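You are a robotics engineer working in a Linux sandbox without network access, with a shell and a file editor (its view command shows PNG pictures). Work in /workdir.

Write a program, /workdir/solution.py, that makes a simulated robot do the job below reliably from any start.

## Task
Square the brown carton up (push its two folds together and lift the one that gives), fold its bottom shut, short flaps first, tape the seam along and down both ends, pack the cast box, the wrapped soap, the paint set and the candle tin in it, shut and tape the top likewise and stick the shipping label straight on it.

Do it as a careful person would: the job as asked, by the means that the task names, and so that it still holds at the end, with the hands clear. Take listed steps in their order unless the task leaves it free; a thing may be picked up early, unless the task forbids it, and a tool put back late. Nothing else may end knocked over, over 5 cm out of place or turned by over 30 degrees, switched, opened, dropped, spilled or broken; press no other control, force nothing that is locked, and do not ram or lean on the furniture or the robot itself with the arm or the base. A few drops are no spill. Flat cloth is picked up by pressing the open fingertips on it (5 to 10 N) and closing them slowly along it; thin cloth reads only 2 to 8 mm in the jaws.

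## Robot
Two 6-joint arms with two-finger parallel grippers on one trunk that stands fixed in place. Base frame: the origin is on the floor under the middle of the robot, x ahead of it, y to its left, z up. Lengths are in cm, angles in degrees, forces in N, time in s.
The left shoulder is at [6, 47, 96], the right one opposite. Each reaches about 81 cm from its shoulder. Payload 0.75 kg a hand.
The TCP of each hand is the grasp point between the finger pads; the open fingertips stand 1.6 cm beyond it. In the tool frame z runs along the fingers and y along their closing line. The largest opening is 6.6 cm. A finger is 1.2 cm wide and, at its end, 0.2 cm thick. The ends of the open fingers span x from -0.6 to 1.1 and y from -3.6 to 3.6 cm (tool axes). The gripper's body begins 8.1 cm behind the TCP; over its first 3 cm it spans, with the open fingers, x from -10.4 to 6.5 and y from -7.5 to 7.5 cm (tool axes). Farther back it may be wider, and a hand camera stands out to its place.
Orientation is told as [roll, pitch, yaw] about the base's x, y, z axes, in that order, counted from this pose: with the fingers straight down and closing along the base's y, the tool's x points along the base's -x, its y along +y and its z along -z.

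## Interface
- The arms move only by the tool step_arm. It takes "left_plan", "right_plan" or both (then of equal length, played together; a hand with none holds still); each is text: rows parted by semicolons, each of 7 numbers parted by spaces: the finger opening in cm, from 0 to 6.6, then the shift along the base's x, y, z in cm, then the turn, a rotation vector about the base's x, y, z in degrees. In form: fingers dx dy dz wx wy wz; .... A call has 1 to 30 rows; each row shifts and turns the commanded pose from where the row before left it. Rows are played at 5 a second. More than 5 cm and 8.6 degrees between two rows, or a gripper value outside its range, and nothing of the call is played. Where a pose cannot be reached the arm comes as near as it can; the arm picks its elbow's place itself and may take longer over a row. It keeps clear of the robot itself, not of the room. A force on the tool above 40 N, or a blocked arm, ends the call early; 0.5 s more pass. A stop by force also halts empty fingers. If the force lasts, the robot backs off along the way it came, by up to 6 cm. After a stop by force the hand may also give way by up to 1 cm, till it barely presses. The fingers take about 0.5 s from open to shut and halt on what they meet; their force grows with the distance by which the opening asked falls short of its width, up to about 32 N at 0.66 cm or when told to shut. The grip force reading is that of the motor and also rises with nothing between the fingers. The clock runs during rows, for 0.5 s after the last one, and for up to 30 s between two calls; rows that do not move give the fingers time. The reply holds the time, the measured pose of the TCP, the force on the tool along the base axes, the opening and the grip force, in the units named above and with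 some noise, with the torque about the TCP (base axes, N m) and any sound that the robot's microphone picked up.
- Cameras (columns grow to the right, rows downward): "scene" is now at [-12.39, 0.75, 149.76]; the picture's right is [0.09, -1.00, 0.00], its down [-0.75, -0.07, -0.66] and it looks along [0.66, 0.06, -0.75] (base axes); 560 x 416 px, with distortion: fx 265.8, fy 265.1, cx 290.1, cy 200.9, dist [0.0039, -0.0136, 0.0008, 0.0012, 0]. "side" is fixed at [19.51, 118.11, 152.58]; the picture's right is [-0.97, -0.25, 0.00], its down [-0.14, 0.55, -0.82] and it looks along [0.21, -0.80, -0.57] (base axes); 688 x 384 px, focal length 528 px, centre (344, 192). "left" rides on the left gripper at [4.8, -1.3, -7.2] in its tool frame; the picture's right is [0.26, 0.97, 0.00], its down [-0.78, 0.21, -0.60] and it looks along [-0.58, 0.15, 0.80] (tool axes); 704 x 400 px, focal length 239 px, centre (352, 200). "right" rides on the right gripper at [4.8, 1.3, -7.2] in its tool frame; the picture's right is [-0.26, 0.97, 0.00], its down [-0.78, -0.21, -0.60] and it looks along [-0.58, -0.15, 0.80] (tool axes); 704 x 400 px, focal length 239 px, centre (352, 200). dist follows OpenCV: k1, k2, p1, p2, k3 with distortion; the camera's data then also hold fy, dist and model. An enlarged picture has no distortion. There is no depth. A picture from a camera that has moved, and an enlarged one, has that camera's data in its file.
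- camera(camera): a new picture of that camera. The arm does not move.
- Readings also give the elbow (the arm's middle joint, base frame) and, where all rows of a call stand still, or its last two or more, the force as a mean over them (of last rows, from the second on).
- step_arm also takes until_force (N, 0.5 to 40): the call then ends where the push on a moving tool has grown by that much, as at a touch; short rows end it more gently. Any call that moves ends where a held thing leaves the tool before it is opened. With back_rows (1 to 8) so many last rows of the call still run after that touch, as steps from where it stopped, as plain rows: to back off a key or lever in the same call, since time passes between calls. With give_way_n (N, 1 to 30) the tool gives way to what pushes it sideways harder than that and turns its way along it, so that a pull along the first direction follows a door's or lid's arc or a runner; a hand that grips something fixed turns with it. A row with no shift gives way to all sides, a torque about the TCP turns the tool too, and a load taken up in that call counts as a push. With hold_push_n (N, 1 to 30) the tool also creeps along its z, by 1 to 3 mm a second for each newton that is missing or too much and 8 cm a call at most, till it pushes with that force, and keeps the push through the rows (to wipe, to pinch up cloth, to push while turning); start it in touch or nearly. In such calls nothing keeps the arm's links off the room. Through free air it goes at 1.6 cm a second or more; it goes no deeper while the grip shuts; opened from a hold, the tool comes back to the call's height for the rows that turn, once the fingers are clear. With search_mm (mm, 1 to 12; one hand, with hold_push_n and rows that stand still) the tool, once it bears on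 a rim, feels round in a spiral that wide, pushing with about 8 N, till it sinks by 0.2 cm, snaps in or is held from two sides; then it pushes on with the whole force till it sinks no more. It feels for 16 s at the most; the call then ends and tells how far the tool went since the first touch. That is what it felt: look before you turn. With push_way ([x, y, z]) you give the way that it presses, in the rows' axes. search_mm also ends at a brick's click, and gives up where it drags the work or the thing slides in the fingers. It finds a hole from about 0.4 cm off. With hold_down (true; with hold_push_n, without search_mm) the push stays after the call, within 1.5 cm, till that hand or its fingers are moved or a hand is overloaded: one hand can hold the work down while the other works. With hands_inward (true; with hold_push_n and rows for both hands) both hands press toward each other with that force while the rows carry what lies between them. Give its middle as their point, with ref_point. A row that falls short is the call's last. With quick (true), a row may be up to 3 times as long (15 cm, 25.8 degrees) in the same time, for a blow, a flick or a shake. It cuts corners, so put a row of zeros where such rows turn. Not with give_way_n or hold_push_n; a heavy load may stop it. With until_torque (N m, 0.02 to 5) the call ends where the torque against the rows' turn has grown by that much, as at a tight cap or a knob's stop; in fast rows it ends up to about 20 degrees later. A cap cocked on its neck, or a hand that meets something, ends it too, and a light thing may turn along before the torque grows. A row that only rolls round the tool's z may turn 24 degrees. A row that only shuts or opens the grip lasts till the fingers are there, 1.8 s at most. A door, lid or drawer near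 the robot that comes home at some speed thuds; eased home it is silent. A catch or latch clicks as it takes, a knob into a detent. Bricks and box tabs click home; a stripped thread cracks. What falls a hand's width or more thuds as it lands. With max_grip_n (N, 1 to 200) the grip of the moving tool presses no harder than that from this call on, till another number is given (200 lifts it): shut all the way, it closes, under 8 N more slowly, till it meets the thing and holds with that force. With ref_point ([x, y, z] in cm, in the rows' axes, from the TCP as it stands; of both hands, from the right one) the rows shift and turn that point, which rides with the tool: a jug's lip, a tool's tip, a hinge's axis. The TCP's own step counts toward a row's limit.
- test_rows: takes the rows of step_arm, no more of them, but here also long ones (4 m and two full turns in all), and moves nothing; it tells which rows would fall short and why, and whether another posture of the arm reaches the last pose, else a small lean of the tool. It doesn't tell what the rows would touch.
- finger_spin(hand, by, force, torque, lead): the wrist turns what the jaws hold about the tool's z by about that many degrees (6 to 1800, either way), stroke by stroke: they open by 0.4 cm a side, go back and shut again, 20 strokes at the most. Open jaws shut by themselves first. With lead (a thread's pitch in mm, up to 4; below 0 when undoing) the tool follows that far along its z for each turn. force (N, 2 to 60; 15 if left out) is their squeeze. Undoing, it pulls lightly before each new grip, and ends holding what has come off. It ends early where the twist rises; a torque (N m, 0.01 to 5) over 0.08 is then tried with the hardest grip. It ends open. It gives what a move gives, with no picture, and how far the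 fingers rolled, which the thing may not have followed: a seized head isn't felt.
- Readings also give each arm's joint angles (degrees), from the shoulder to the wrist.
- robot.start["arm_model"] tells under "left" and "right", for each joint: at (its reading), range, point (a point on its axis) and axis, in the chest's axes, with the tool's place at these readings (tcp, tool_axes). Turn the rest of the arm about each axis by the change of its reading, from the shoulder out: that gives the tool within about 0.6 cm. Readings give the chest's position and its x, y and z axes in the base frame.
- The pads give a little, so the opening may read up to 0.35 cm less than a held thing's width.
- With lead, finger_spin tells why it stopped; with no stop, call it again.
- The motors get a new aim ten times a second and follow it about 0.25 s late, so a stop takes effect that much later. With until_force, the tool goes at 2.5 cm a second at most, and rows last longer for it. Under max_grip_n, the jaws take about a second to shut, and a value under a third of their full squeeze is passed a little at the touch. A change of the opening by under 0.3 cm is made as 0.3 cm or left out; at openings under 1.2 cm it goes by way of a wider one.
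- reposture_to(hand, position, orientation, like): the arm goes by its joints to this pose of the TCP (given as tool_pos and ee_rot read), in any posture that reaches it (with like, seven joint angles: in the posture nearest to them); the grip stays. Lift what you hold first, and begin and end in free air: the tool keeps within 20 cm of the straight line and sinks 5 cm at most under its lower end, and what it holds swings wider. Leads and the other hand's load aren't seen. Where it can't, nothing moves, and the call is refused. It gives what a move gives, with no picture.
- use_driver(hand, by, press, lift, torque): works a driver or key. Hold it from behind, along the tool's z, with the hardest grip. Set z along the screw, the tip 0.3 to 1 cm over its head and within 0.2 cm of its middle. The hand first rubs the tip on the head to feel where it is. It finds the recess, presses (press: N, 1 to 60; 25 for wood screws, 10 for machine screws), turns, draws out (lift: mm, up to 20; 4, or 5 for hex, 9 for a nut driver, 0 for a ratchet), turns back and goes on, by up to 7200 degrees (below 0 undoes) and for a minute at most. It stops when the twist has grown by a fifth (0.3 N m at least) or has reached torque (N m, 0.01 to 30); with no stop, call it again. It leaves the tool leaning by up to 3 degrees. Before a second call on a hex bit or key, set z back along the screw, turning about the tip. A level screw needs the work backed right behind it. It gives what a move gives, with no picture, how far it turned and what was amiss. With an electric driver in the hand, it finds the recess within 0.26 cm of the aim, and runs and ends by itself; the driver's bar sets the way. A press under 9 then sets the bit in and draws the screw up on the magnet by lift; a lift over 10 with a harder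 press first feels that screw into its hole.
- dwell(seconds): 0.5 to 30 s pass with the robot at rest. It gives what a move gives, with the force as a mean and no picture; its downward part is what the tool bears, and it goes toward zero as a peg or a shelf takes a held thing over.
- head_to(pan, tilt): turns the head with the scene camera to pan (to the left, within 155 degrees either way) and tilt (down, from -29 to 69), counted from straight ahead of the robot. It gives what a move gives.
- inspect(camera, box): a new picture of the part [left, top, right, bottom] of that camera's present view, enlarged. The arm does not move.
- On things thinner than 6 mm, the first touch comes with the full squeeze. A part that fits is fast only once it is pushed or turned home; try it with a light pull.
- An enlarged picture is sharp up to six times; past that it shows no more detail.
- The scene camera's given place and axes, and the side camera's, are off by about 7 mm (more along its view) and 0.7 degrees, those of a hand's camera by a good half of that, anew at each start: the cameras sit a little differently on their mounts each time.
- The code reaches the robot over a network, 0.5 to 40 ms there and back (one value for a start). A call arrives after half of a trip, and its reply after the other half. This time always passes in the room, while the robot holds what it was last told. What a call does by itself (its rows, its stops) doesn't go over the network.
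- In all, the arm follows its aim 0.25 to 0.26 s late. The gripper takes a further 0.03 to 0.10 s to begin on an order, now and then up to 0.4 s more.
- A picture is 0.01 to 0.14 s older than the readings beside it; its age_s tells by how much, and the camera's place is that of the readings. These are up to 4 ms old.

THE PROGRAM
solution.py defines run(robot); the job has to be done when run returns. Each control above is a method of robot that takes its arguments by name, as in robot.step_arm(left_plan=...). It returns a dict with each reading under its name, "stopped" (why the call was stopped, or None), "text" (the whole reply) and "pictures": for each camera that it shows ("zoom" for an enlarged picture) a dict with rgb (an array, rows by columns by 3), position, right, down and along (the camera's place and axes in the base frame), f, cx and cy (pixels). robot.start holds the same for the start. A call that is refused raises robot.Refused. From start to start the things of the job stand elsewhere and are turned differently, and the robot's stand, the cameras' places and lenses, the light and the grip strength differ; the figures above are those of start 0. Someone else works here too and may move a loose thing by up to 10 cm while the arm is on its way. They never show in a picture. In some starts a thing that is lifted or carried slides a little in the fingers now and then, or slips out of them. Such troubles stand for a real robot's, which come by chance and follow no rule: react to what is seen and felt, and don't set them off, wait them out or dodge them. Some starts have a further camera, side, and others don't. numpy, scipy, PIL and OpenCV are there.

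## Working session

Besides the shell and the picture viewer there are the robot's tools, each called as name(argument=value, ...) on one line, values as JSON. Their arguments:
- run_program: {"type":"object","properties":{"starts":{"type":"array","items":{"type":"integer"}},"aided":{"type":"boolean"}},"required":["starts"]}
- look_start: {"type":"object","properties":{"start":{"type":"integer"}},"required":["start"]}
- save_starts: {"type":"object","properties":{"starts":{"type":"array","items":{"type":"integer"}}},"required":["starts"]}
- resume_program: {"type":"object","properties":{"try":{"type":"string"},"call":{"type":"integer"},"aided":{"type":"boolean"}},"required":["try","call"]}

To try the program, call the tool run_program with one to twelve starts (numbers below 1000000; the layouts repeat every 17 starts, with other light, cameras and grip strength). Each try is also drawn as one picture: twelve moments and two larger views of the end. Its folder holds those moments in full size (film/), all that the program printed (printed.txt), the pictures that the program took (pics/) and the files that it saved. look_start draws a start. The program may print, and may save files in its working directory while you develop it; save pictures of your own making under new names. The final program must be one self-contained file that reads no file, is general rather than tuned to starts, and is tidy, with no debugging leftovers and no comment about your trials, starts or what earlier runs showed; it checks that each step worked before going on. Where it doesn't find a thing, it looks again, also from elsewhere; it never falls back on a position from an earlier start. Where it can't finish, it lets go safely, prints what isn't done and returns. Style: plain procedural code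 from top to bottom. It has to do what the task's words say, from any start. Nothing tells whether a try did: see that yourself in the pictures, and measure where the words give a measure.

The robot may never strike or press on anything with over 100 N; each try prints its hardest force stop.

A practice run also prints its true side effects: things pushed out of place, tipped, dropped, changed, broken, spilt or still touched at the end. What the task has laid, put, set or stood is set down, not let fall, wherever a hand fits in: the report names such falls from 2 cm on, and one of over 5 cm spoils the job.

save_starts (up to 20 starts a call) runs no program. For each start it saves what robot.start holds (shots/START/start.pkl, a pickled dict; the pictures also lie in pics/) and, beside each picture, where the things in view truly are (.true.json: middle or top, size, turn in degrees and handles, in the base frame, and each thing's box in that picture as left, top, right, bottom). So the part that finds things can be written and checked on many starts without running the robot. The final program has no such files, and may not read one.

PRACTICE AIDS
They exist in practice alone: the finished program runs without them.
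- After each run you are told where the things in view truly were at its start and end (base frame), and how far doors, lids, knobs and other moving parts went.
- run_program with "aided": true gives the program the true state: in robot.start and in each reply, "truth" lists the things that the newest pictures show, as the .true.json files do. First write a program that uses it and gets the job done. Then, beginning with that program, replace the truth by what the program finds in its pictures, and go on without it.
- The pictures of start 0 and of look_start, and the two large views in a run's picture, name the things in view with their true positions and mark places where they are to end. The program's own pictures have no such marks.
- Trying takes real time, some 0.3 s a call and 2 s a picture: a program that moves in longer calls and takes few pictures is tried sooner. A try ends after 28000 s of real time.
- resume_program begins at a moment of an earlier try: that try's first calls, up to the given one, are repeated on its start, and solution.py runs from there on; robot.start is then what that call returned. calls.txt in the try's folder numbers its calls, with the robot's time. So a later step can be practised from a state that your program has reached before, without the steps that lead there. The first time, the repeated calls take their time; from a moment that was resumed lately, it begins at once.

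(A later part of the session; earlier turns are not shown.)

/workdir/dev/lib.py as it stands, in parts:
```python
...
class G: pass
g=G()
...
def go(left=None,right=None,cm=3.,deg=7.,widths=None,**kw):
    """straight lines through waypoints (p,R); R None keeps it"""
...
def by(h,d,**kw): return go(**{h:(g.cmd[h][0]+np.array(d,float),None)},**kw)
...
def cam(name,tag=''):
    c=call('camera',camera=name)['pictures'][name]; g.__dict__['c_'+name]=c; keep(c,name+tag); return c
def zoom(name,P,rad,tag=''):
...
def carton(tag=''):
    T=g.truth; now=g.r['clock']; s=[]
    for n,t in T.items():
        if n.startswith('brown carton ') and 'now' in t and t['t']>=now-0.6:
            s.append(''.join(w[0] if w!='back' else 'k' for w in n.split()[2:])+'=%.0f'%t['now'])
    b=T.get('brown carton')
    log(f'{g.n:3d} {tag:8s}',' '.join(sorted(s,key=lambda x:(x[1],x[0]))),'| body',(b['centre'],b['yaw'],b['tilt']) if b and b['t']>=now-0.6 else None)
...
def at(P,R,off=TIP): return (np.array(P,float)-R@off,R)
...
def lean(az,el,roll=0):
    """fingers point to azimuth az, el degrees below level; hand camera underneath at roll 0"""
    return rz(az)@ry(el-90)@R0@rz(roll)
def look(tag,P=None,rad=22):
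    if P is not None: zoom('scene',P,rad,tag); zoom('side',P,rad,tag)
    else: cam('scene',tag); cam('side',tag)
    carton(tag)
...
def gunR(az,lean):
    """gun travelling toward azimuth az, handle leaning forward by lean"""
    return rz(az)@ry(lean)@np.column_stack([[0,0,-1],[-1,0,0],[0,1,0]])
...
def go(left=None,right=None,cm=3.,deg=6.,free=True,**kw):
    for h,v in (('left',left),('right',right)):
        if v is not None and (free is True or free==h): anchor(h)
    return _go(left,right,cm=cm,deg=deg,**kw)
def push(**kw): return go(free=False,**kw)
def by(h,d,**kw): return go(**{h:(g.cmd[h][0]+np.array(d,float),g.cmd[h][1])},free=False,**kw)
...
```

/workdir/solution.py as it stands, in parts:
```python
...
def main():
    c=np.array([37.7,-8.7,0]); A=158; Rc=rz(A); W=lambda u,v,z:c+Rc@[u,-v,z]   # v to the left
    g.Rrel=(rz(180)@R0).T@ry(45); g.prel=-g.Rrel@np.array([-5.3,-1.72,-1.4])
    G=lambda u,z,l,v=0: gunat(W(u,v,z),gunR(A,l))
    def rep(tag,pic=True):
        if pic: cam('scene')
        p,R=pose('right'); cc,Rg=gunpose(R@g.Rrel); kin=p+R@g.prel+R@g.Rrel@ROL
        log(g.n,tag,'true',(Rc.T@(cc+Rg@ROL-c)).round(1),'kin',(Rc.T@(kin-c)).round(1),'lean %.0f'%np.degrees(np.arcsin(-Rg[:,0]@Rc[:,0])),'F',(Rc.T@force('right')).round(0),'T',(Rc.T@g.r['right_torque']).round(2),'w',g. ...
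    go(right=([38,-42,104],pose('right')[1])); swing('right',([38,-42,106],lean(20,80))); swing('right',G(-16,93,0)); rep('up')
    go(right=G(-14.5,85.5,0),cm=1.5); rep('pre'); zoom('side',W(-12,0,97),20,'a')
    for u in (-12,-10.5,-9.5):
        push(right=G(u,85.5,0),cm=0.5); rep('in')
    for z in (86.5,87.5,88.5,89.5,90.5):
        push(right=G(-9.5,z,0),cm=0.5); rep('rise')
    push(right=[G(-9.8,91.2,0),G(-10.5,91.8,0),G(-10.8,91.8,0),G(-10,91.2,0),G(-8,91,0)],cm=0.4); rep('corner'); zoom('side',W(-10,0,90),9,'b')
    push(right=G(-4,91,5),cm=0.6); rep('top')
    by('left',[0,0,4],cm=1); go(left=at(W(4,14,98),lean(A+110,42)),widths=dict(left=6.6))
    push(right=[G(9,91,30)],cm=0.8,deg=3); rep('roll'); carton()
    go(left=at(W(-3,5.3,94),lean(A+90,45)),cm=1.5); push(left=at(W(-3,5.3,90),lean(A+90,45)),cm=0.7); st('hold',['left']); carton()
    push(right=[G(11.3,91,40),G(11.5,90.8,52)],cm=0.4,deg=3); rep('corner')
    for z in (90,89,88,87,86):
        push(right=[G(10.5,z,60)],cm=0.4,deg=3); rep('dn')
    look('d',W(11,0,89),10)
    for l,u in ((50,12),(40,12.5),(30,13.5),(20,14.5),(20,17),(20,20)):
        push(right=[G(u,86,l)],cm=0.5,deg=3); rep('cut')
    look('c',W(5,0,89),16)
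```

```bash
cd /workdir; ./show 3 520 Z
```

```text
runs/035_start11
157 up true [-15.4  -1.1  92.3] kin [-15.8  -0.   91.8] lean -2 F [ 7. 10. -8.] T [ 0.11 -0.17  0.07] w 2.17
159 pre true [-14.   -1.1  85.1] kin [-14.2   0.1  84.5] lean -2 F [-8. -9. -3.] T [ 0.08 -0.13  0.05] w 2.17
163 in true [-12.7  -0.7  85.3] kin [-12.8   0.3  84.8] lean -0 F [-11.  -8.  -3.] T [-0.09  0.35  0.06] w 2.17
165 in true [-12.7  -0.4  85.2] kin [-11.9   0.5  84.9] lean 4 F [-12.  -8.  -3.] T [-0.05  0.61  0.14] w 2.2
167 in true [-12.8  -0.4  85.2] kin [-11.3   0.6  85. ] lean 7 F [-12.  -7.  -2.] T [-0.07  0.71  0.1 ] w 2.27
169 rise true [-12.7  -0.5  86.2] kin [-11.2   0.3  86. ] lean 6 F [-4.  1. -9.] T [-0.16  0.73 -0.06] w 2.24
   ! 170  ['heard: rip']
171 rise true [-12.9  -0.6  87.2] kin [-11.2   0.2  87. ] lean 7 F [-3.  1. -9.] T [-0.19  0.76 -0.1 ] w 2.24
173 rise true [-12.7  -0.6  88.1] kin [-11.3   0.2  87.9] lean 6 F [-4.  0. -9.] T [-0.23  0.77 -0.11] w 2.24
175 rise true [-12.8  -0.7  89.2] kin [-11.3   0.2  89. ] lean 7 F [-4.  0. -9.] T [-0.2   0.76 -0.1 ] w 2.24
   ! 176  ['heard: rip']
177 rise true [-12.9  -0.7  90.2] kin [-11.3   0.2  90.1] lean 7 F [-3.  1. -9.] T [-0.22  0.72 -0.1 ] w 2.27
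   ! 178  ['heard: rip']
179 corner true [-11.7  -0.8  92.1] kin [-10.1  -0.1  91.9] lean 8 F [-12.  -8.   6.] T [-0.15  0.77  0.17] w 2.24
   ! 181  ['heard: rip']
182 top true [-4.6  1.2 92.4] kin [-4.3 -0.5 92. ] lean 7 F [-5. -7.  4.] T [ 0.11 -0.16  0.03] w 2.2
   ! 185  ['heard: rip, rip, rip, rip']
186 roll true [ 8.5  0.8 92.5] kin [ 8.4 -0.5 92.7] lean 33 F [-2.  6. -3.] T [-0.09  0.14  0.1 ] w 2.2
186          fbf=91 kbf=91 lbf=106 rbf=108 ktf=-0 kw=90 lw=90 rw=90 | body ([35.1, -15.4, 86.4], -22.0, 90)
188 hold     l tip [42.1 -5.3 90.9] err [-0.4 -0.3  0.9] F [ 7. -6. 16.] w 6.61
188          fbf=91 kbf=91 lbf=106 rbf=108 ktf=0 kw=90 lw=90 rw=90 | body ([35.1, -15.4, 86.4], -22.0, 90)
   ! 189  ['heard: rip']
190 corner true [12.4  1.5 90.4] kin [11.7 -0.1 91.6] lean 50 F [-5.  6. -5.] T [-0.02 -0.43  0.11] w 2.17
192 dn true [12.5  2.5 88.5] kin [11.2 -0.1 90.6] lean 54 F [ 2.  0. -2.] T [-0.07 -0.86  0.12] w 2.2
194 dn true [12.5  2.8 87.7] kin [11.1 -0.1 89.8] lean 54 F [ 4. -2. -1.] T [-0.05 -0.69 -0.06] w 2.2
196 dn true [12.6  3.3 86.7] kin [11.   0.1 88.9] lean 53 F [ 4. -1. -1.] T [-0.04 -0.62 -0.22] w 2.2
198 dn true [12.5  3.3 85.9] kin [11.  0. 88.] lean 54 F [ 3. -1. -1.] T [-0.05 -0.6  -0.24] w 2.2
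200 dn true [12.5  3.6 84.8] kin [10.9  0.1 87. ] lean 53 F [ 4. -2. -1.] T [-0.09 -0.56 -0.21] w 2.2
202 d        fbf=91 kbf=91 lbf=106 rbf=107 ktf=1 rtf=0 kw=90 lw=90 rw=90 | body ([35.2, -15.3, 86.4], -22.0, 90)
204 cut true [13.6  3.1 84.9] kin [11.7 -0.  86.7] lean 45 F [ 0. -1. -8.] T [-0.16 -0.15 -0.1 ] w 2.2
206 cut true [14.6  3.1 85.2] kin [12.1  0.  86.7] lean 35 F [ 4. -8. -4.] T [-0.11 -0.11 -0.07] w 2.2
208 cut true [15.4  3.1 85.4] kin [13.   0.4 86.3] lean 25 F [ 2. -3. -6.] T [-0.03 -0.1  -0.12] w 2.2
210 cut true [16.4  2.3 85.8] kin [14.1  0.3 86.3] lean 16 F [ 1. -5. -4.] T [ 0.   -0.06 -0.1 ] w 2.2
212 cut true [19.1  2.  86.3] kin [16.9 -0.  86.8] lean 16 F [-3.  6. -6.] T [-0.13 -0.25  0.07] w 2.2
   ! 213  ['heard: snap']
214 cut true [22.2  2.  86.3] kin [19.9  0.  86.8] lean 16 F [-4.  7. -5.] T [-0.15 -0.27  0.08] w 2.2
216 c        fbf=91 kbf=91 lbf=106 rbf=107 rtf=0 kw=90 lw=90 rw=90 | body ([35.2, -15.3, 86.4], -22.0, 90)
216 291.4 s inspect
11:21
```

View /workdir/v/a.png

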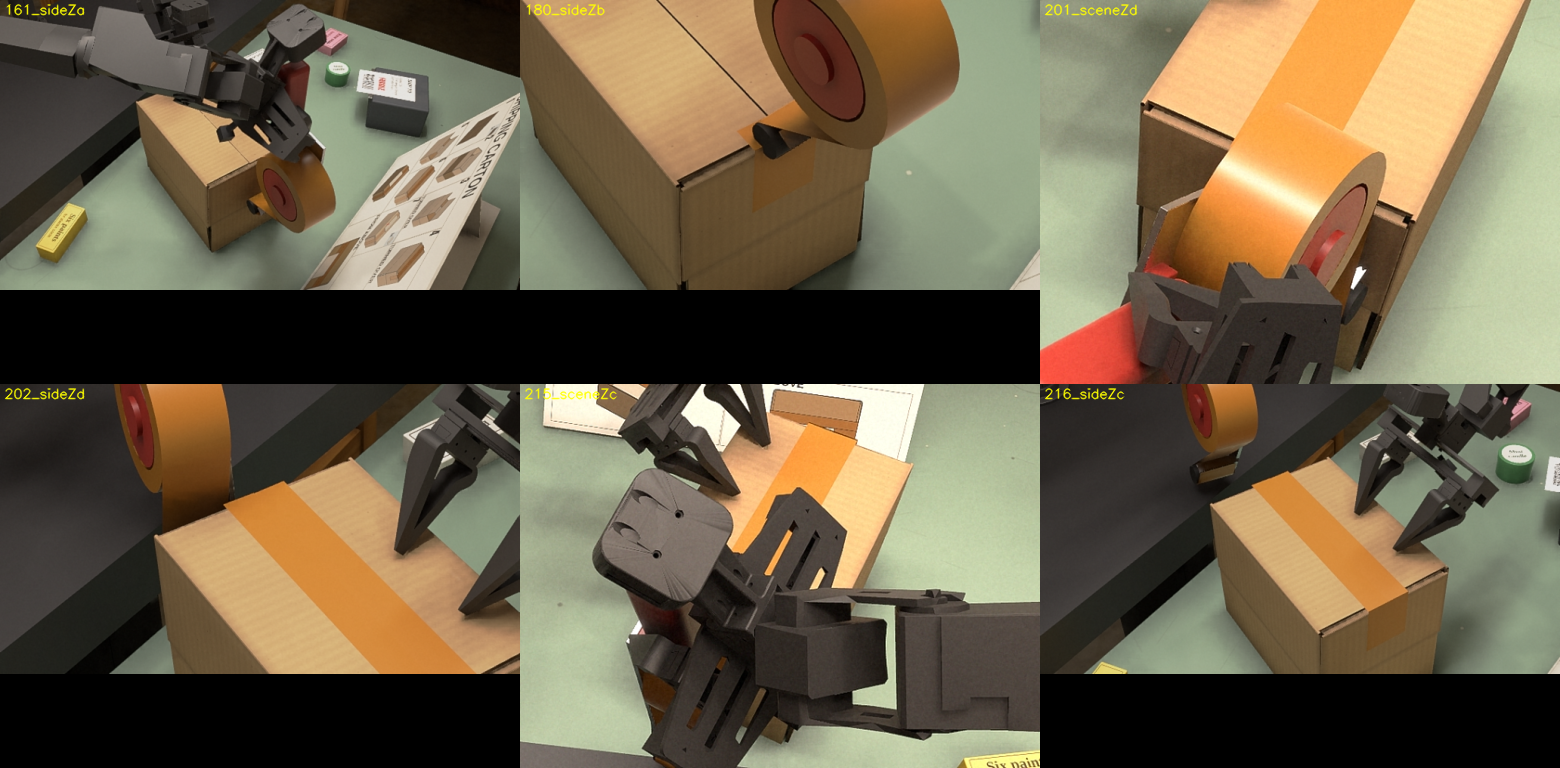

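```bash
cd /workdir; python3 - <<'E'
s=open('solution.py').read()
s=s.replace("gunR(A,l))","gunR(A,l)@ry(B))").replace("    g.Rrel=(rz(180)@R0).T@ry(45)","    B=9; g.Rrel=(rz(180)@R0).T@ry(47)")
a=s.index("    go(right=G(-14.5,85.5,0)")
s=s[:a]+'''    go(right=G(-14.5,86,0),cm=1.5); rep('pre')
    push(right=G(-9.5,86,0),cm=0.6); rep('in')
    push(right=G(-9.5,90.5,0),cm=0.5); rep('rise')
    push(right=[G(-9.8,91.2,0),G(-10.3,91.8,0),G(-10,91.4,0),G(-8,91.2,0),G(-4,91.2,5)],cm=0.5); rep('top')
    by('left',[0,0,4],cm=1); go(left=at(W(4,14,98),lean(A+110,42)),widths=dict(left=6.6))
    push(right=[G(8.5,91.2,32)],cm=0.8,deg=3); rep('roll')
    go(left=at(W(-3,5.3,94),lean(A+90,45)),cm=1.5); push(left=at(W(-3,5.3,90),lean(A+90,45)),cm=0.7)
    push(right=[G(10.5,91.2,48),G(11.2,91.2,58)],cm=0.4,deg=3); rep('corner')
    push(right=[G(10.5,90.5,62)],cm=0.4,deg=3); rep('dn')
    for z in (89,87.5,86):
        push(right=[G(10.2,z,62)],cm=0.4,deg=3); rep('dn')
    push(right=[G(14,86,62),G(15,91,50)],cm=0.7,deg=3); rep('cut')
    push(right=[G(15,96,40)],cm=0.7,deg=3); rep('cut')
    go(right=[G(12,99,20),G(-3,99,0,-14)]); look('c',W(5,0,89),14)
'''
open('solution.py','w').write(s)
E
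```

```text
(no output)
```

resume_program(try="034_start11", call=152, aided=true)

```text
start 11: the program ran to its end; ended at 285 s after 37 calls; force stops 0; side effects: order carton back bottom is still touched; order gun is still touched; picture: runs/036_start11/film.png
truly, at the start (base frame, cm): brown carton middle [36.7, 6.3, 74.2], turned -86.0 degrees; cast box middle [25.5, 25.1, 75.5], turned -113.0 degrees; brown carton inside top [32.5, 6.0, 81.8], turned -86.0 degrees; wrapped soap middle [35.7, 46.4, 75.3], turned -97.0 degrees; paint set middle [23.5, -31.2, 75.6], turned -77.0 degrees; candle tin middle [42.9, 34.3, 75.8], turned 36.0 degrees; shipping label middle [55.2, 29.6, 81.5], turned -72.0 degrees; brown carton back bottom flap middle [29.2, -9.3, 75.1], turned to 0.0 degrees (shut 90.0, open 0.0); brown carton front bottom flap middle [28.1, 5.6, 74.2], turned to 0.0 degrees (shut 90.0, open 0.0); brown carton left bottom flap middle [28.2, 9.2, 74.8], turned to 0.0 degrees (shut 90.0, open 0.0); brown carton back wall middle [37.8, -8.6, 75.1], turned to 178.0 degrees (shut 90.0, open 0.0); brown carton left wall middle [36.4, 9.8, 74.8], turned to 2.0 degrees (shut 90.0, open 0.0); brown carton right bottom flap middle [29.9, -12.8, 74.4], turned to -0.0 degrees (shut 90.0, open 0.0); brown carton right wall middle [38.1, -12.2, 74.4], turned to 2.0 degrees (shut 90.0, open 0.0); label feeder middle [57.6, 30.4, 77.7], turned -72.0 degrees; brown carton left top flap middle [44.6, 10.5, 74.8], turned to 0.0 degrees (shut 90.0, open 0.0)
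truly, at the end (base frame, cm): brown carton middle [35.2, -15.4, 86.4], turned -21.0 degrees; cast box middle [25.5, 27.2, 75.5], turned -107.0 degrees; brown carton inside top [38.0, -8.2, 90.6], turned -21.0 degrees; wrapped soap middle [35.7, 46.4, 75.3], turned -97.0 degrees; paint set middle [23.5, -31.2, 75.6], turned -77.0 degrees; candle tin middle [42.9, 34.3, 75.8], turned 36.0 degrees; shipping label middle [55.2, 29.6, 81.5], turned -72.0 degrees; brown carton back bottom flap middle [39.5, -4.6, 91.1], turned to 91.2 degrees (shut 90.0, open 0.0); brown carton back wall middle [40.9, -1.1, 86.4], turned to 90.3 degrees (shut 90.0, open 0.0); brown carton right bottom flap middle [45.0, -11.0, 89.9], turned to 104.2 degrees (shut 90.0, open 0.0); red tape gun middle [38.6, -27.9, 113.7], turned 133.0 degrees; brown carton front bottom flap middle [36.6, -11.8, 91.1], turned to 91.2 degrees (shut 90.0, open 0.0); brown carton right wall middle [48.5, -12.3, 86.4], turned to 89.7 degrees (shut 90.0, open 0.0); brown carton left bottom flap middle [31.1, -5.5, 89.9], turned to 104.2 degrees (shut 90.0, open 0.0); brown carton left wall middle [27.6, -4.1, 86.4], turned to 89.7 degrees (shut 90.0, open 0.0); brown carton right top flap middle [48.5, -12.3, 78.1], turned to 0.0 degrees (shut 90.0, open 0.0)
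truly, parts that move: brown carton back bottom flap turns from 90 (shut) to 0 (open) degrees: 0 at the start, 0 to 91.4 on the way, 91.2 at the end; brown carton front bottom flap turns from 90 (shut) to 0 (open) degrees: 0 at the start, 0 to 91.3 on the way, 91.2 at the end; brown carton left bottom flap turns from 90 (shut) to 0 (open) degrees: 0 at the start, 0 to 107 on the way, 104.2 at the end; brown carton back wall turns from 90 (shut) to 0 (open) degrees: 178 at the start, 90.2 to 178 on the way, 90.3 at the end; brown carton left wall turns from 90 (shut) to 0 (open) degrees: 2 at the start, 2 to 89.8 on the way, 89.7 at the end; brown carton right bottom flap turns from 90 (shut) to 0 (open) degrees: -0 at the start, -0 to 107.6 on the way, 104.2 at the end; brown carton right wall turns from 90 (shut) to 0 (open) degrees: 2 at the start, 2 to 89.7 on the way, 89.7 at the end; brown carton left top flap turns from 90 (shut) to 0 (open) degrees: 0 at the start, 0 to 0 on the way, -0 at the end
```

```bash
cd /workdir; ./show 3 620 Z
```

```text
runs/036_start11
157 up true [-15.5  -0.6  92.6] kin [-15.6  -0.1  91.9] lean -2 F [ 6.  6. -7.] T [ 0.14 -0.17  0.14] w 2.17
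159 pre true [-14.3  -0.3  85.6] kin [-14.4   0.1  85. ] lean -1 F [-8. -8. -3.] T [ 0.08 -0.14  0.09] w 2.17
161 in true [-12.7   0.2  85.8] kin [-11.    0.4  85.6] lean 7 F [-11.  -6.  -3.] T [-0.07  0.63  0.  ] w 2.27
163 rise true [-12.7  -0.1  90.1] kin [-11.1   0.3  89.8] lean 7 F [-4. -1. -9.] T [-0.1   0.66 -0.17] w 2.24
   ! 164  ['heard: rip, rip']
165 top true [-5.7  0.2 92.7] kin [-4.4 -0.5 92.4] lean 9 F [-5. -6.  5.] T [ 0.07 -0.06  0.11] w 2.2
   ! 167  ['heard: rip']
   ! 168  ['heard: rip, rip, rip']
169 roll true [ 7.4  0.8 92.6] kin [ 8.  -0.3 92.7] lean 36 F [-2.  5. -2.] T [-0.1   0.07  0.14] w 2.2
   ! 172  ['heard: rip']
173 corner true [10.2  1.  92.5] kin [10.9 -0.3 92.7] lean 61 F [-4.  5. -2.] T [ 0.02 -0.09  0.15] w 2.2
175 dn true [ 9.4  0.8 92.6] kin [10.1 -0.4 92.7] lean 66 F [-1.  0.  2.] T [-0.05  0.31  0.15] w 2.2
177 dn true [ 8.3  0.8 92.6] kin [ 9.4 -0.6 92.3] lean 68 F [2. 0. 6.] T [-0.13  1.05 -0.21] w 2.24
179 dn true [ 7.9  0.7 92.6] kin [ 9.2 -0.9 91.6] lean 72 F [ 3. -2.  9.] T [-0.2   1.41  0.21] w 2.34
181 dn true [ 7.2  1.6 92.7] kin [ 9.1 -1.1 90.5] lean 76 F [ 2. -3.  9.] T [-0.2   1.73  0.3 ] w 2.52
   ! 182  ['heard: snap']
183 cut true [16.8  3.2 89.2] kin [14.7 -0.1 91.6] lean 44 F [ 0.  0. -8.] T [-0.09 -0.22 -0.09] w 2.17
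185 cut true [17.3  2.8 94.6] kin [14.8 -0.3 96.5] lean 34 F [ 1. -1. -9.] T [-0.03 -0.15 -0.11] w 2.17
189 c        fbf=91 kbf=91 lbf=104 rbf=104 ktf=1 rtf=0 kw=90 lw=90 rw=90 | body ([35.2, -15.4, 86.4], -21.0, 90)
189 284.6 s inspect
11:26
```

View /workdir/v/a.png

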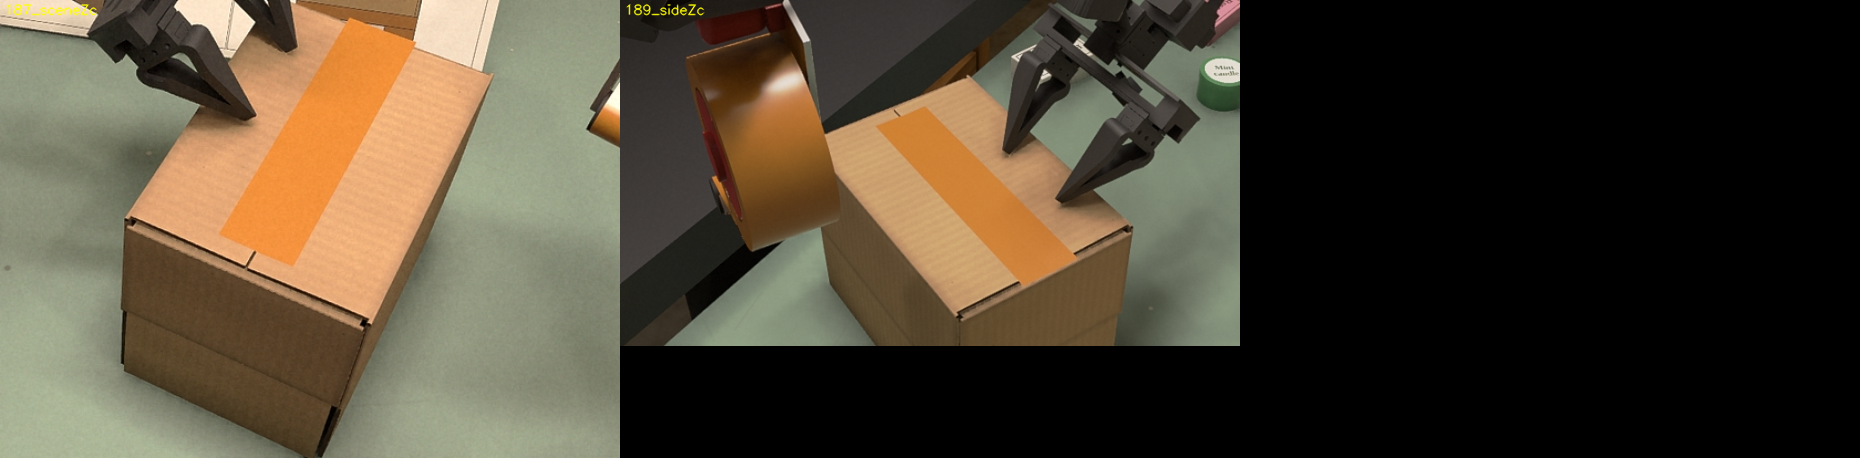

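```bash
cd /workdir; python3 - <<'E'
s=open('solution.py').read()
a=s.index("    go(right=G(-14.5,86,0)")
s=s[:a]+'''    go(right=G(-14.5,85,-10),cm=1.5); rep('pre')
    push(right=G(-7.5,85,-10),cm=0.6); rep('in')
    for z in (86,87,90.5):
        push(right=G(-7.5,z,-10),cm=0.5); rep('rise')
    push(right=[G(-9,91.2,-10),G(-10,91.8,-8),G(-9.5,91.4,-5),G(-8,91.2,0),G(-4,91.2,5)],cm=0.5); rep('top')
    by('left',[0,0,4],cm=1); go(left=at(W(4,14,98),lean(A+110,42)),widths=dict(left=6.6))
    push(right=[G(8.5,91.2,32)],cm=0.8,deg=3); rep('roll')
    go(left=at(W(-3,5.3,94),lean(A+90,45)),cm=1.5); push(left=at(W(-3,5.3,90),lean(A+90,45)),cm=0.7)
    push(right=[G(10,93.5,40),G(14,93,55),G(14,88.5,62)],cm=0.7,deg=3); rep('corner')
    push(right=[G(10,88.5,64)],cm=0.4,deg=3); rep('in')
    for z in (87.5,86):
        push(right=[G(10,z,64)],cm=0.4,deg=3); rep('dn')
    push(right=[G(14,86,62),G(15,91,50)],cm=0.7,deg=3); rep('cut')
    push(right=[G(15,96,40)],cm=0.7,deg=3); rep('cut')
    go(right=[G(12,99,20),G(-3,99,0,-14)]); look('c',W(5,0,89),14)
'''
open('solution.py','w').write(s)
E
```

```text
(no output)
```

resume_program(try="034_start11", call=152, aided=true)

```text
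start 11: the program ran to its end; ended at 287 s after 39 calls; force stops 0; side effects: order carton back bottom is still touched; order gun is still touched; picture: runs/037_start11/film.png
truly, at the start (base frame, cm): brown carton middle [36.7, 6.3, 74.2], turned -86.0 degrees; cast box middle [25.5, 25.1, 75.5], turned -113.0 degrees; brown carton inside top [32.5, 6.0, 81.8], turned -86.0 degrees; wrapped soap middle [35.7, 46.4, 75.3], turned -97.0 degrees; paint set middle [23.5, -31.2, 75.6], turned -77.0 degrees; candle tin middle [42.9, 34.3, 75.8], turned 36.0 degrees; shipping label middle [55.2, 29.6, 81.5], turned -72.0 degrees; brown carton back bottom flap middle [29.2, -9.3, 75.1], turned to 0.0 degrees (shut 90.0, open 0.0); brown carton front bottom flap middle [28.1, 5.6, 74.2], turned to 0.0 degrees (shut 90.0, open 0.0); brown carton left bottom flap middle [28.2, 9.2, 74.8], turned to 0.0 degrees (shut 90.0, open 0.0); brown carton back wall middle [37.8, -8.6, 75.1], turned to 178.0 degrees (shut 90.0, open 0.0); brown carton left wall middle [36.4, 9.8, 74.8], turned to 2.0 degrees (shut 90.0, open 0.0); brown carton right bottom flap middle [29.9, -12.8, 74.4], turned to -0.0 degrees (shut 90.0, open 0.0); brown carton right wall middle [38.1, -12.2, 74.4], turned to 2.0 degrees (shut 90.0, open 0.0); label feeder middle [57.6, 30.4, 77.7], turned -72.0 degrees; brown carton left top flap middle [44.6, 10.5, 74.8], turned to 0.0 degrees (shut 90.0, open 0.0)
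truly, at the end (base frame, cm): brown carton middle [35.8, -15.9, 86.4], turned -20.0 degrees; cast box middle [25.5, 27.2, 75.5], turned -107.0 degrees; brown carton inside top [38.4, -8.7, 90.6], turned -20.0 degrees; wrapped soap middle [35.7, 46.4, 75.3], turned -97.0 degrees; paint set middle [23.5, -31.2, 75.6], turned -77.0 degrees; candle tin middle [42.9, 34.3, 75.8], turned 36.0 degrees; shipping label middle [55.2, 29.6, 81.5], turned -72.0 degrees; brown carton back bottom flap middle [39.6, -5.0, 91.1], turned to 90.9 degrees (shut 90.0, open 0.0); brown carton back wall middle [40.9, -1.4, 86.4], turned to 89.3 degrees (shut 90.0, open 0.0); brown carton right bottom flap middle [45.3, -11.2, 90.1], turned to 101.0 degrees (shut 90.0, open 0.0); red tape gun middle [38.7, -27.8, 113.8], turned 142.0 degrees; brown carton front bottom flap middle [37.1, -12.3, 91.2], turned to 90.5 degrees (shut 90.0, open 0.0); brown carton left bottom flap middle [31.3, -6.0, 90.0], turned to 102.4 degrees (shut 90.0, open 0.0); brown carton right wall middle [48.9, -12.4, 86.4], turned to 90.7 degrees (shut 90.0, open 0.0); brown carton left wall middle [27.8, -4.8, 86.4], turned to 90.7 degrees (shut 90.0, open 0.0); brown carton right top flap middle [48.8, -12.4, 78.1], turned to 0.0 degrees (shut 90.0, open 0.0)
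truly, parts that move: brown carton back bottom flap turns from 90 (shut) to 0 (open) degrees: 0 at the start, 0 to 91.4 on the way, 90.9 at the end; brown carton front bottom flap turns from 90 (shut) to 0 (open) degrees: 0 at the start, 0 to 90.7 on the way, 90.5 at the end; brown carton left bottom flap turns from 90 (shut) to 0 (open) degrees: 0 at the start, 0 to 107 on the way, 102.4 at the end; brown carton back wall turns from 90 (shut) to 0 (open) degrees: 178 at the start, 89.3 to 178 on the way, 89.3 at the end; brown carton left wall turns from 90 (shut) to 0 (open) degrees: 2 at the start, 2 to 90.7 on the way, 90.7 at the end; brown carton right bottom flap turns from 90 (shut) to 0 (open) degrees: -0 at the start, -0 to 107.6 on the way, 101 at the end; brown carton right wall turns from 90 (shut) to 0 (open) degrees: 2 at the start, 2 to 90.7 on the way, 90.7 at the end; brown carton left top flap turns from 90 (shut) to 0 (open) degrees: 0 at the start, 0 to 0 on the way, -0 at the end
```

```bash
cd /workdir; ./show 2 620 Z
```

```text
runs/037_start11
157 up true [-15.7  -0.7  92.5] kin [-15.8   0.1  91.8] lean -2 F [ 7.  7. -7.] T [ 0.16 -0.15  0.14] w 2.17
159 pre true [-14.5  -0.4  85.9] kin [-14.6  -0.   85.1] lean -11 F [-1. -1. -0.] T [ 0.09 -0.09  0.11] w 2.17
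161 in true [-12.8   1.1  84.1] kin [-10.2   0.6  84.3] lean 0 F [-15.  -7.  -3.] T [-0.09  1.39 -0.13] w 2.31
163 rise true [-12.9   0.7  84.8] kin [-10.2   0.3  85. ] lean 1 F [-7. -0. -9.] T [-0.12  1.25 -0.3 ] w 2.31
165 rise true [-12.9   0.7  85.8] kin [-10.2   0.3  86. ] lean 1 F [ -7.  -0. -10.] T [-0.15  1.3  -0.31] w 2.31
   ! 166  ['heard: rip']
167 rise true [-12.8   0.6  89.2] kin [-10.3   0.2  89.4] lean 0 F [-6. -0. -9.] T [-0.18  1.22 -0.26] w 2.31
   ! 168  ['heard: rip, rip, rip']
169 top true [-6.1  1.7 92.6] kin [-4.4 -0.8 92.5] lean 10 F [-6. -5.  5.] T [ 0.12 -0.07  0.06] w 2.24
   ! 172  ['heard: snap']
173 roll true [ 7.1  2.3 92.6] kin [ 8.  -0.6 92.6] lean 37 F [-2.  5. -2.] T [-0.11  0.03  0.13] w 2.2
177 corner true [13.9  3.2 87.8] kin [13.9 -0.4 89.3] lean 60 F [ 0. -2. -2.] T [ 0.07 -0.45  0.08] w 2.17
179 in true [11.9  4.4 85.7] kin [10.6 -0.4 88.6] lean 56 F [ 9. -5. -7.] T [-0.05 -0.85 -0.23] w 2.2
181 dn true [11.9  4.4 85.1] kin [10.5 -0.4 88.1] lean 55 F [ 6. -0. -1.] T [ 0.   -0.86 -0.21] w 2.2
183 dn true [11.8  4.6 83.7] kin [10.5 -0.4 86.7] lean 55 F [ 6. -1. -0.] T [-0.07 -0.9  -0.14] w 2.2
185 cut true [16.7  3.9 88.9] kin [14.6 -0.6 91.5] lean 43 F [ 1.  0. -8.] T [-0.11 -0.2  -0.08] w 2.2
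187 cut true [17.4  3.6 94.4] kin [14.8 -0.7 96.4] lean 33 F [ 1. -1. -9.] T [-0.12 -0.17 -0.09] w 2.2
191 c        fbf=90 kbf=91 lbf=102 rbf=101 ktf=0 rtf=0 kw=89 lw=91 rw=91 | body ([35.8, -15.9, 86.4], -20.0, 90)
191 287.4 s inspect
11:31
```

View /workdir/v/a.png

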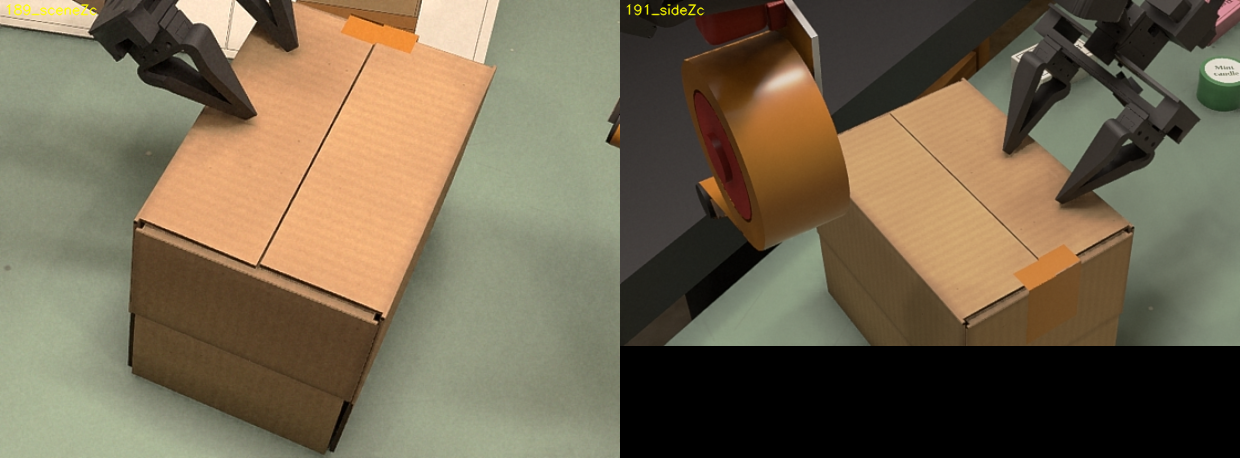

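```bash
cd /workdir
python3 - <<'E'
s=open('solution.py').read()
a=s.index("    go(right=G(-14.5,85,-10)")
s=s.replace("B=9","B=3").replace("if pic: cam('scene')","if pic: cam('scene'); cam('right')")
a=s.index("    go(right=G(-14.5,85,-10)")
s=s[:a]+'''    go(right=G(-14.5,87.5,-20),cm=1.5); rep('pre')
    push(right=G(-9,87.5,-20),cm=0.6); rep('in')
    push(right=[G(-13.5,87.5,-20),G(-13,93,-15),G(-9.5,93,-12)],cm=0.7); rep('air'); zoom('side',W(-10,0,90),8,'a')
    push(right=G(-9.5,91,-12),cm=0.5); rep('p1'); zoom('side',W(-10,0,90),8,'b')
    push(right=[G(-9.5,93.5,-12),G(-5.5,93.5,-12),G(-5.5,91,-12)],cm=0.6); rep('p2')
    push(right=G(-5.5,95,-12),cm=0.6); rep('up'); zoom('side',W(-8,0,90),8,'c')
    push(right=G(-5.5,101,-5),cm=1); rep('snap')
    by('left',[0,0,4],cm=1); go(left=at(W(4,14,98),lean(A+110,42)),widths=dict(left=6.6)); carton()
    go(right=G(0,94,0),cm=1); push(right=G(0,91,0),cm=0.5); rep('new')
    push(right=G(5,91,0),cm=0.6); rep('roll'); push(right=G(5,101,0),cm=1); rep('snap'); look('d',W(0,0,90),14)
'''
open('solution.py','w').write(s)
E
```

```text
(no output)
```

resume_program(try="034_start11", call=152, aided=true)

```text
start 11: the program ran to its end; ended at 270 s after 45 calls; force stops 0; side effects: order gun is still touched; picture: runs/038_start11/film.png
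truly, at the start (base frame, cm): brown carton middle [36.7, 6.3, 74.2], turned -86.0 degrees; cast box middle [25.5, 25.1, 75.5], turned -113.0 degrees; brown carton inside top [32.5, 6.0, 81.8], turned -86.0 degrees; wrapped soap middle [35.7, 46.4, 75.3], turned -97.0 degrees; paint set middle [23.5, -31.2, 75.6], turned -77.0 degrees; candle tin middle [42.9, 34.3, 75.8], turned 36.0 degrees; shipping label middle [55.2, 29.6, 81.5], turned -72.0 degrees; brown carton back bottom flap middle [29.2, -9.3, 75.1], turned to 0.0 degrees (shut 90.0, open 0.0); brown carton front bottom flap middle [28.1, 5.6, 74.2], turned to 0.0 degrees (shut 90.0, open 0.0); brown carton left bottom flap middle [28.2, 9.2, 74.8], turned to 0.0 degrees (shut 90.0, open 0.0); brown carton back wall middle [37.8, -8.6, 75.1], turned to 178.0 degrees (shut 90.0, open 0.0); brown carton left wall middle [36.4, 9.8, 74.8], turned to 2.0 degrees (shut 90.0, open 0.0); brown carton right bottom flap middle [29.9, -12.8, 74.4], turned to -0.0 degrees (shut 90.0, open 0.0); brown carton right wall middle [38.1, -12.2, 74.4], turned to 2.0 degrees (shut 90.0, open 0.0); label feeder middle [57.6, 30.4, 77.7], turned -72.0 degrees; brown carton left top flap middle [44.6, 10.5, 74.8], turned to 0.0 degrees (shut 90.0, open 0.0)
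truly, at the end (base frame, cm): brown carton middle [35.1, -15.5, 86.4], turned -22.0 degrees; cast box middle [25.5, 27.2, 75.5], turned -107.0 degrees; brown carton inside top [37.9, -8.3, 90.6], turned -22.0 degrees; wrapped soap middle [35.7, 46.4, 75.3], turned -97.0 degrees; paint set middle [23.5, -31.2, 75.6], turned -77.0 degrees; candle tin middle [42.9, 34.3, 75.8], turned 36.0 degrees; shipping label middle [55.2, 29.6, 81.5], turned -72.0 degrees; red tape gun middle [36.6, -9.7, 115.9], turned -179.0 degrees; brown carton back bottom flap middle [39.4, -4.7, 91.1], turned to 91.0 degrees (shut 90.0, open 0.0); brown carton back wall middle [40.8, -1.2, 86.4], turned to 90.2 degrees (shut 90.0, open 0.0); brown carton left bottom flap middle [31.0, -5.6, 90.0], turned to 102.4 degrees (shut 90.0, open 0.0); brown carton front bottom flap middle [36.5, -11.9, 91.1], turned to 90.9 degrees (shut 90.0, open 0.0); brown carton right bottom flap middle [44.9, -11.1, 90.1], turned to 101.0 degrees (shut 90.0, open 0.0); brown carton left wall middle [27.6, -4.2, 86.4], turned to 89.7 degrees (shut 90.0, open 0.0); brown carton right wall middle [48.4, -12.4, 86.4], turned to 89.7 degrees (shut 90.0, open 0.0); brown carton left top flap middle [27.6, -4.2, 78.2], turned to -0.0 degrees (shut 90.0, open 0.0)
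truly, parts that move: brown carton back bottom flap turns from 90 (shut) to 0 (open) degrees: 0 at the start, 0 to 91.4 on the way, 91 at the end; brown carton front bottom flap turns from 90 (shut) to 0 (open) degrees: 0 at the start, 0 to 91.3 on the way, 90.9 at the end; brown carton left bottom flap turns from 90 (shut) to 0 (open) degrees: 0 at the start, 0 to 107 on the way, 102.4 at the end; brown carton back wall turns from 90 (shut) to 0 (open) degrees: 178 at the start, 90.2 to 178 on the way, 90.2 at the end; brown carton left wall turns from 90 (shut) to 0 (open) degrees: 2 at the start, 2 to 89.8 on the way, 89.7 at the end; brown carton right bottom flap turns from 90 (shut) to 0 (open) degrees: -0 at the start, -0 to 107.6 on the way, 101 at the end; brown carton right wall turns from 90 (shut) to 0 (open) degrees: 2 at the start, 2 to 89.8 on the way, 89.7 at the end; brown carton left top flap turns from 90 (shut) to 0 (open) degrees: 0 at the start, 0 to 0 on the way, -0 at the end
```

```bash
cd /workdir; ./show 3 520 Z
```

```text
runs/038_start11
158 up true [-15.4  -0.5  92.5] kin [-15.8   0.1  91.8] lean -2 F [ 8.  8. -8.] T [ 0.15 -0.16  0.11] w 2.17
161 pre true [-14.8  -1.4  88.2] kin [-14.9  -0.1  87.2] lean -21 F [13.  9. -8.] T [-0.02  0.14 -0.1 ] w 2.17
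   ! 162  ['heard: rip']
164 in true [-12.7  -0.8  86. ] kin [-11.    0.6  86.1] lean -13 F [-17.  -9.  -2.] T [-0.04  1.02  0.06] w 2.27
167 air true [-10.2  -1.9  92.7] kin [-9.6 -0.3 92.3] lean -12 F [-9. -8.  1.] T [-0.01 -0.16  0.05] w 2.2
   ! 170  ['heard: snap, rip']
172 p1 true [-8.5  1.4 92.4] kin [-9.2 -0.5 91.5] lean -16 F [-9. -7.  5.] T [ 0.12 -0.48  0.03] w 2.2
   ! 174  ['heard: rip']
176 p2 true [-4.5  0.2 92.4] kin [-5.3 -0.5 91.6] lean -16 F [-8. -7.  4.] T [ 0.16 -0.41  0.1 ] w 2.17
179 up true [-5.   1.2 95.9] kin [-5.9 -0.4 95. ] lean -14 F [ 7.  8. -9.] T [-0.18  0.04 -0.07] w 2.17
   ! 181  ['heard: snap']
183 snap true [ -5.    0.7 101.6] kin [ -6.1  -0.8 100.8] lean -8 F [ 3.  3. -9.] T [-0.22 -0.02 -0.07] w 2.17
185          fbf=90 kbf=91 lbf=102 rbf=101 ktf=-1 kw=90 lw=90 rw=90 | body ([35.1, -15.6, 86.4], -22.0, 90)
189 new true [ 1.7  1.7 92.5] kin [ 0.7  0.3 91.9] lean -4 F [-4. -5.  6.] T [ 0.22 -0.32  0.07] w 2.17
192 roll true [ 6.3  1.6 92.4] kin [ 5.4  0.5 91.9] lean -3 F [-4. -7.  4.] T [ 0.08 -0.25  0.08] w 2.17
195 snap true [  6.3   1.4 102. ] kin [  5.2   0.2 101.4] lean -2 F [  3.   8. -10.] T [-0.19 -0.06 -0.03] w 2.17
197 d        fbf=91 kbf=91 lbf=102 rbf=101 ktf=-0 ltf=-0 kw=90 lw=90 rw=90 | body ([35.1, -15.5, 86.4], -22.0, 90)
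197 270.4 s inspect
11:36
```

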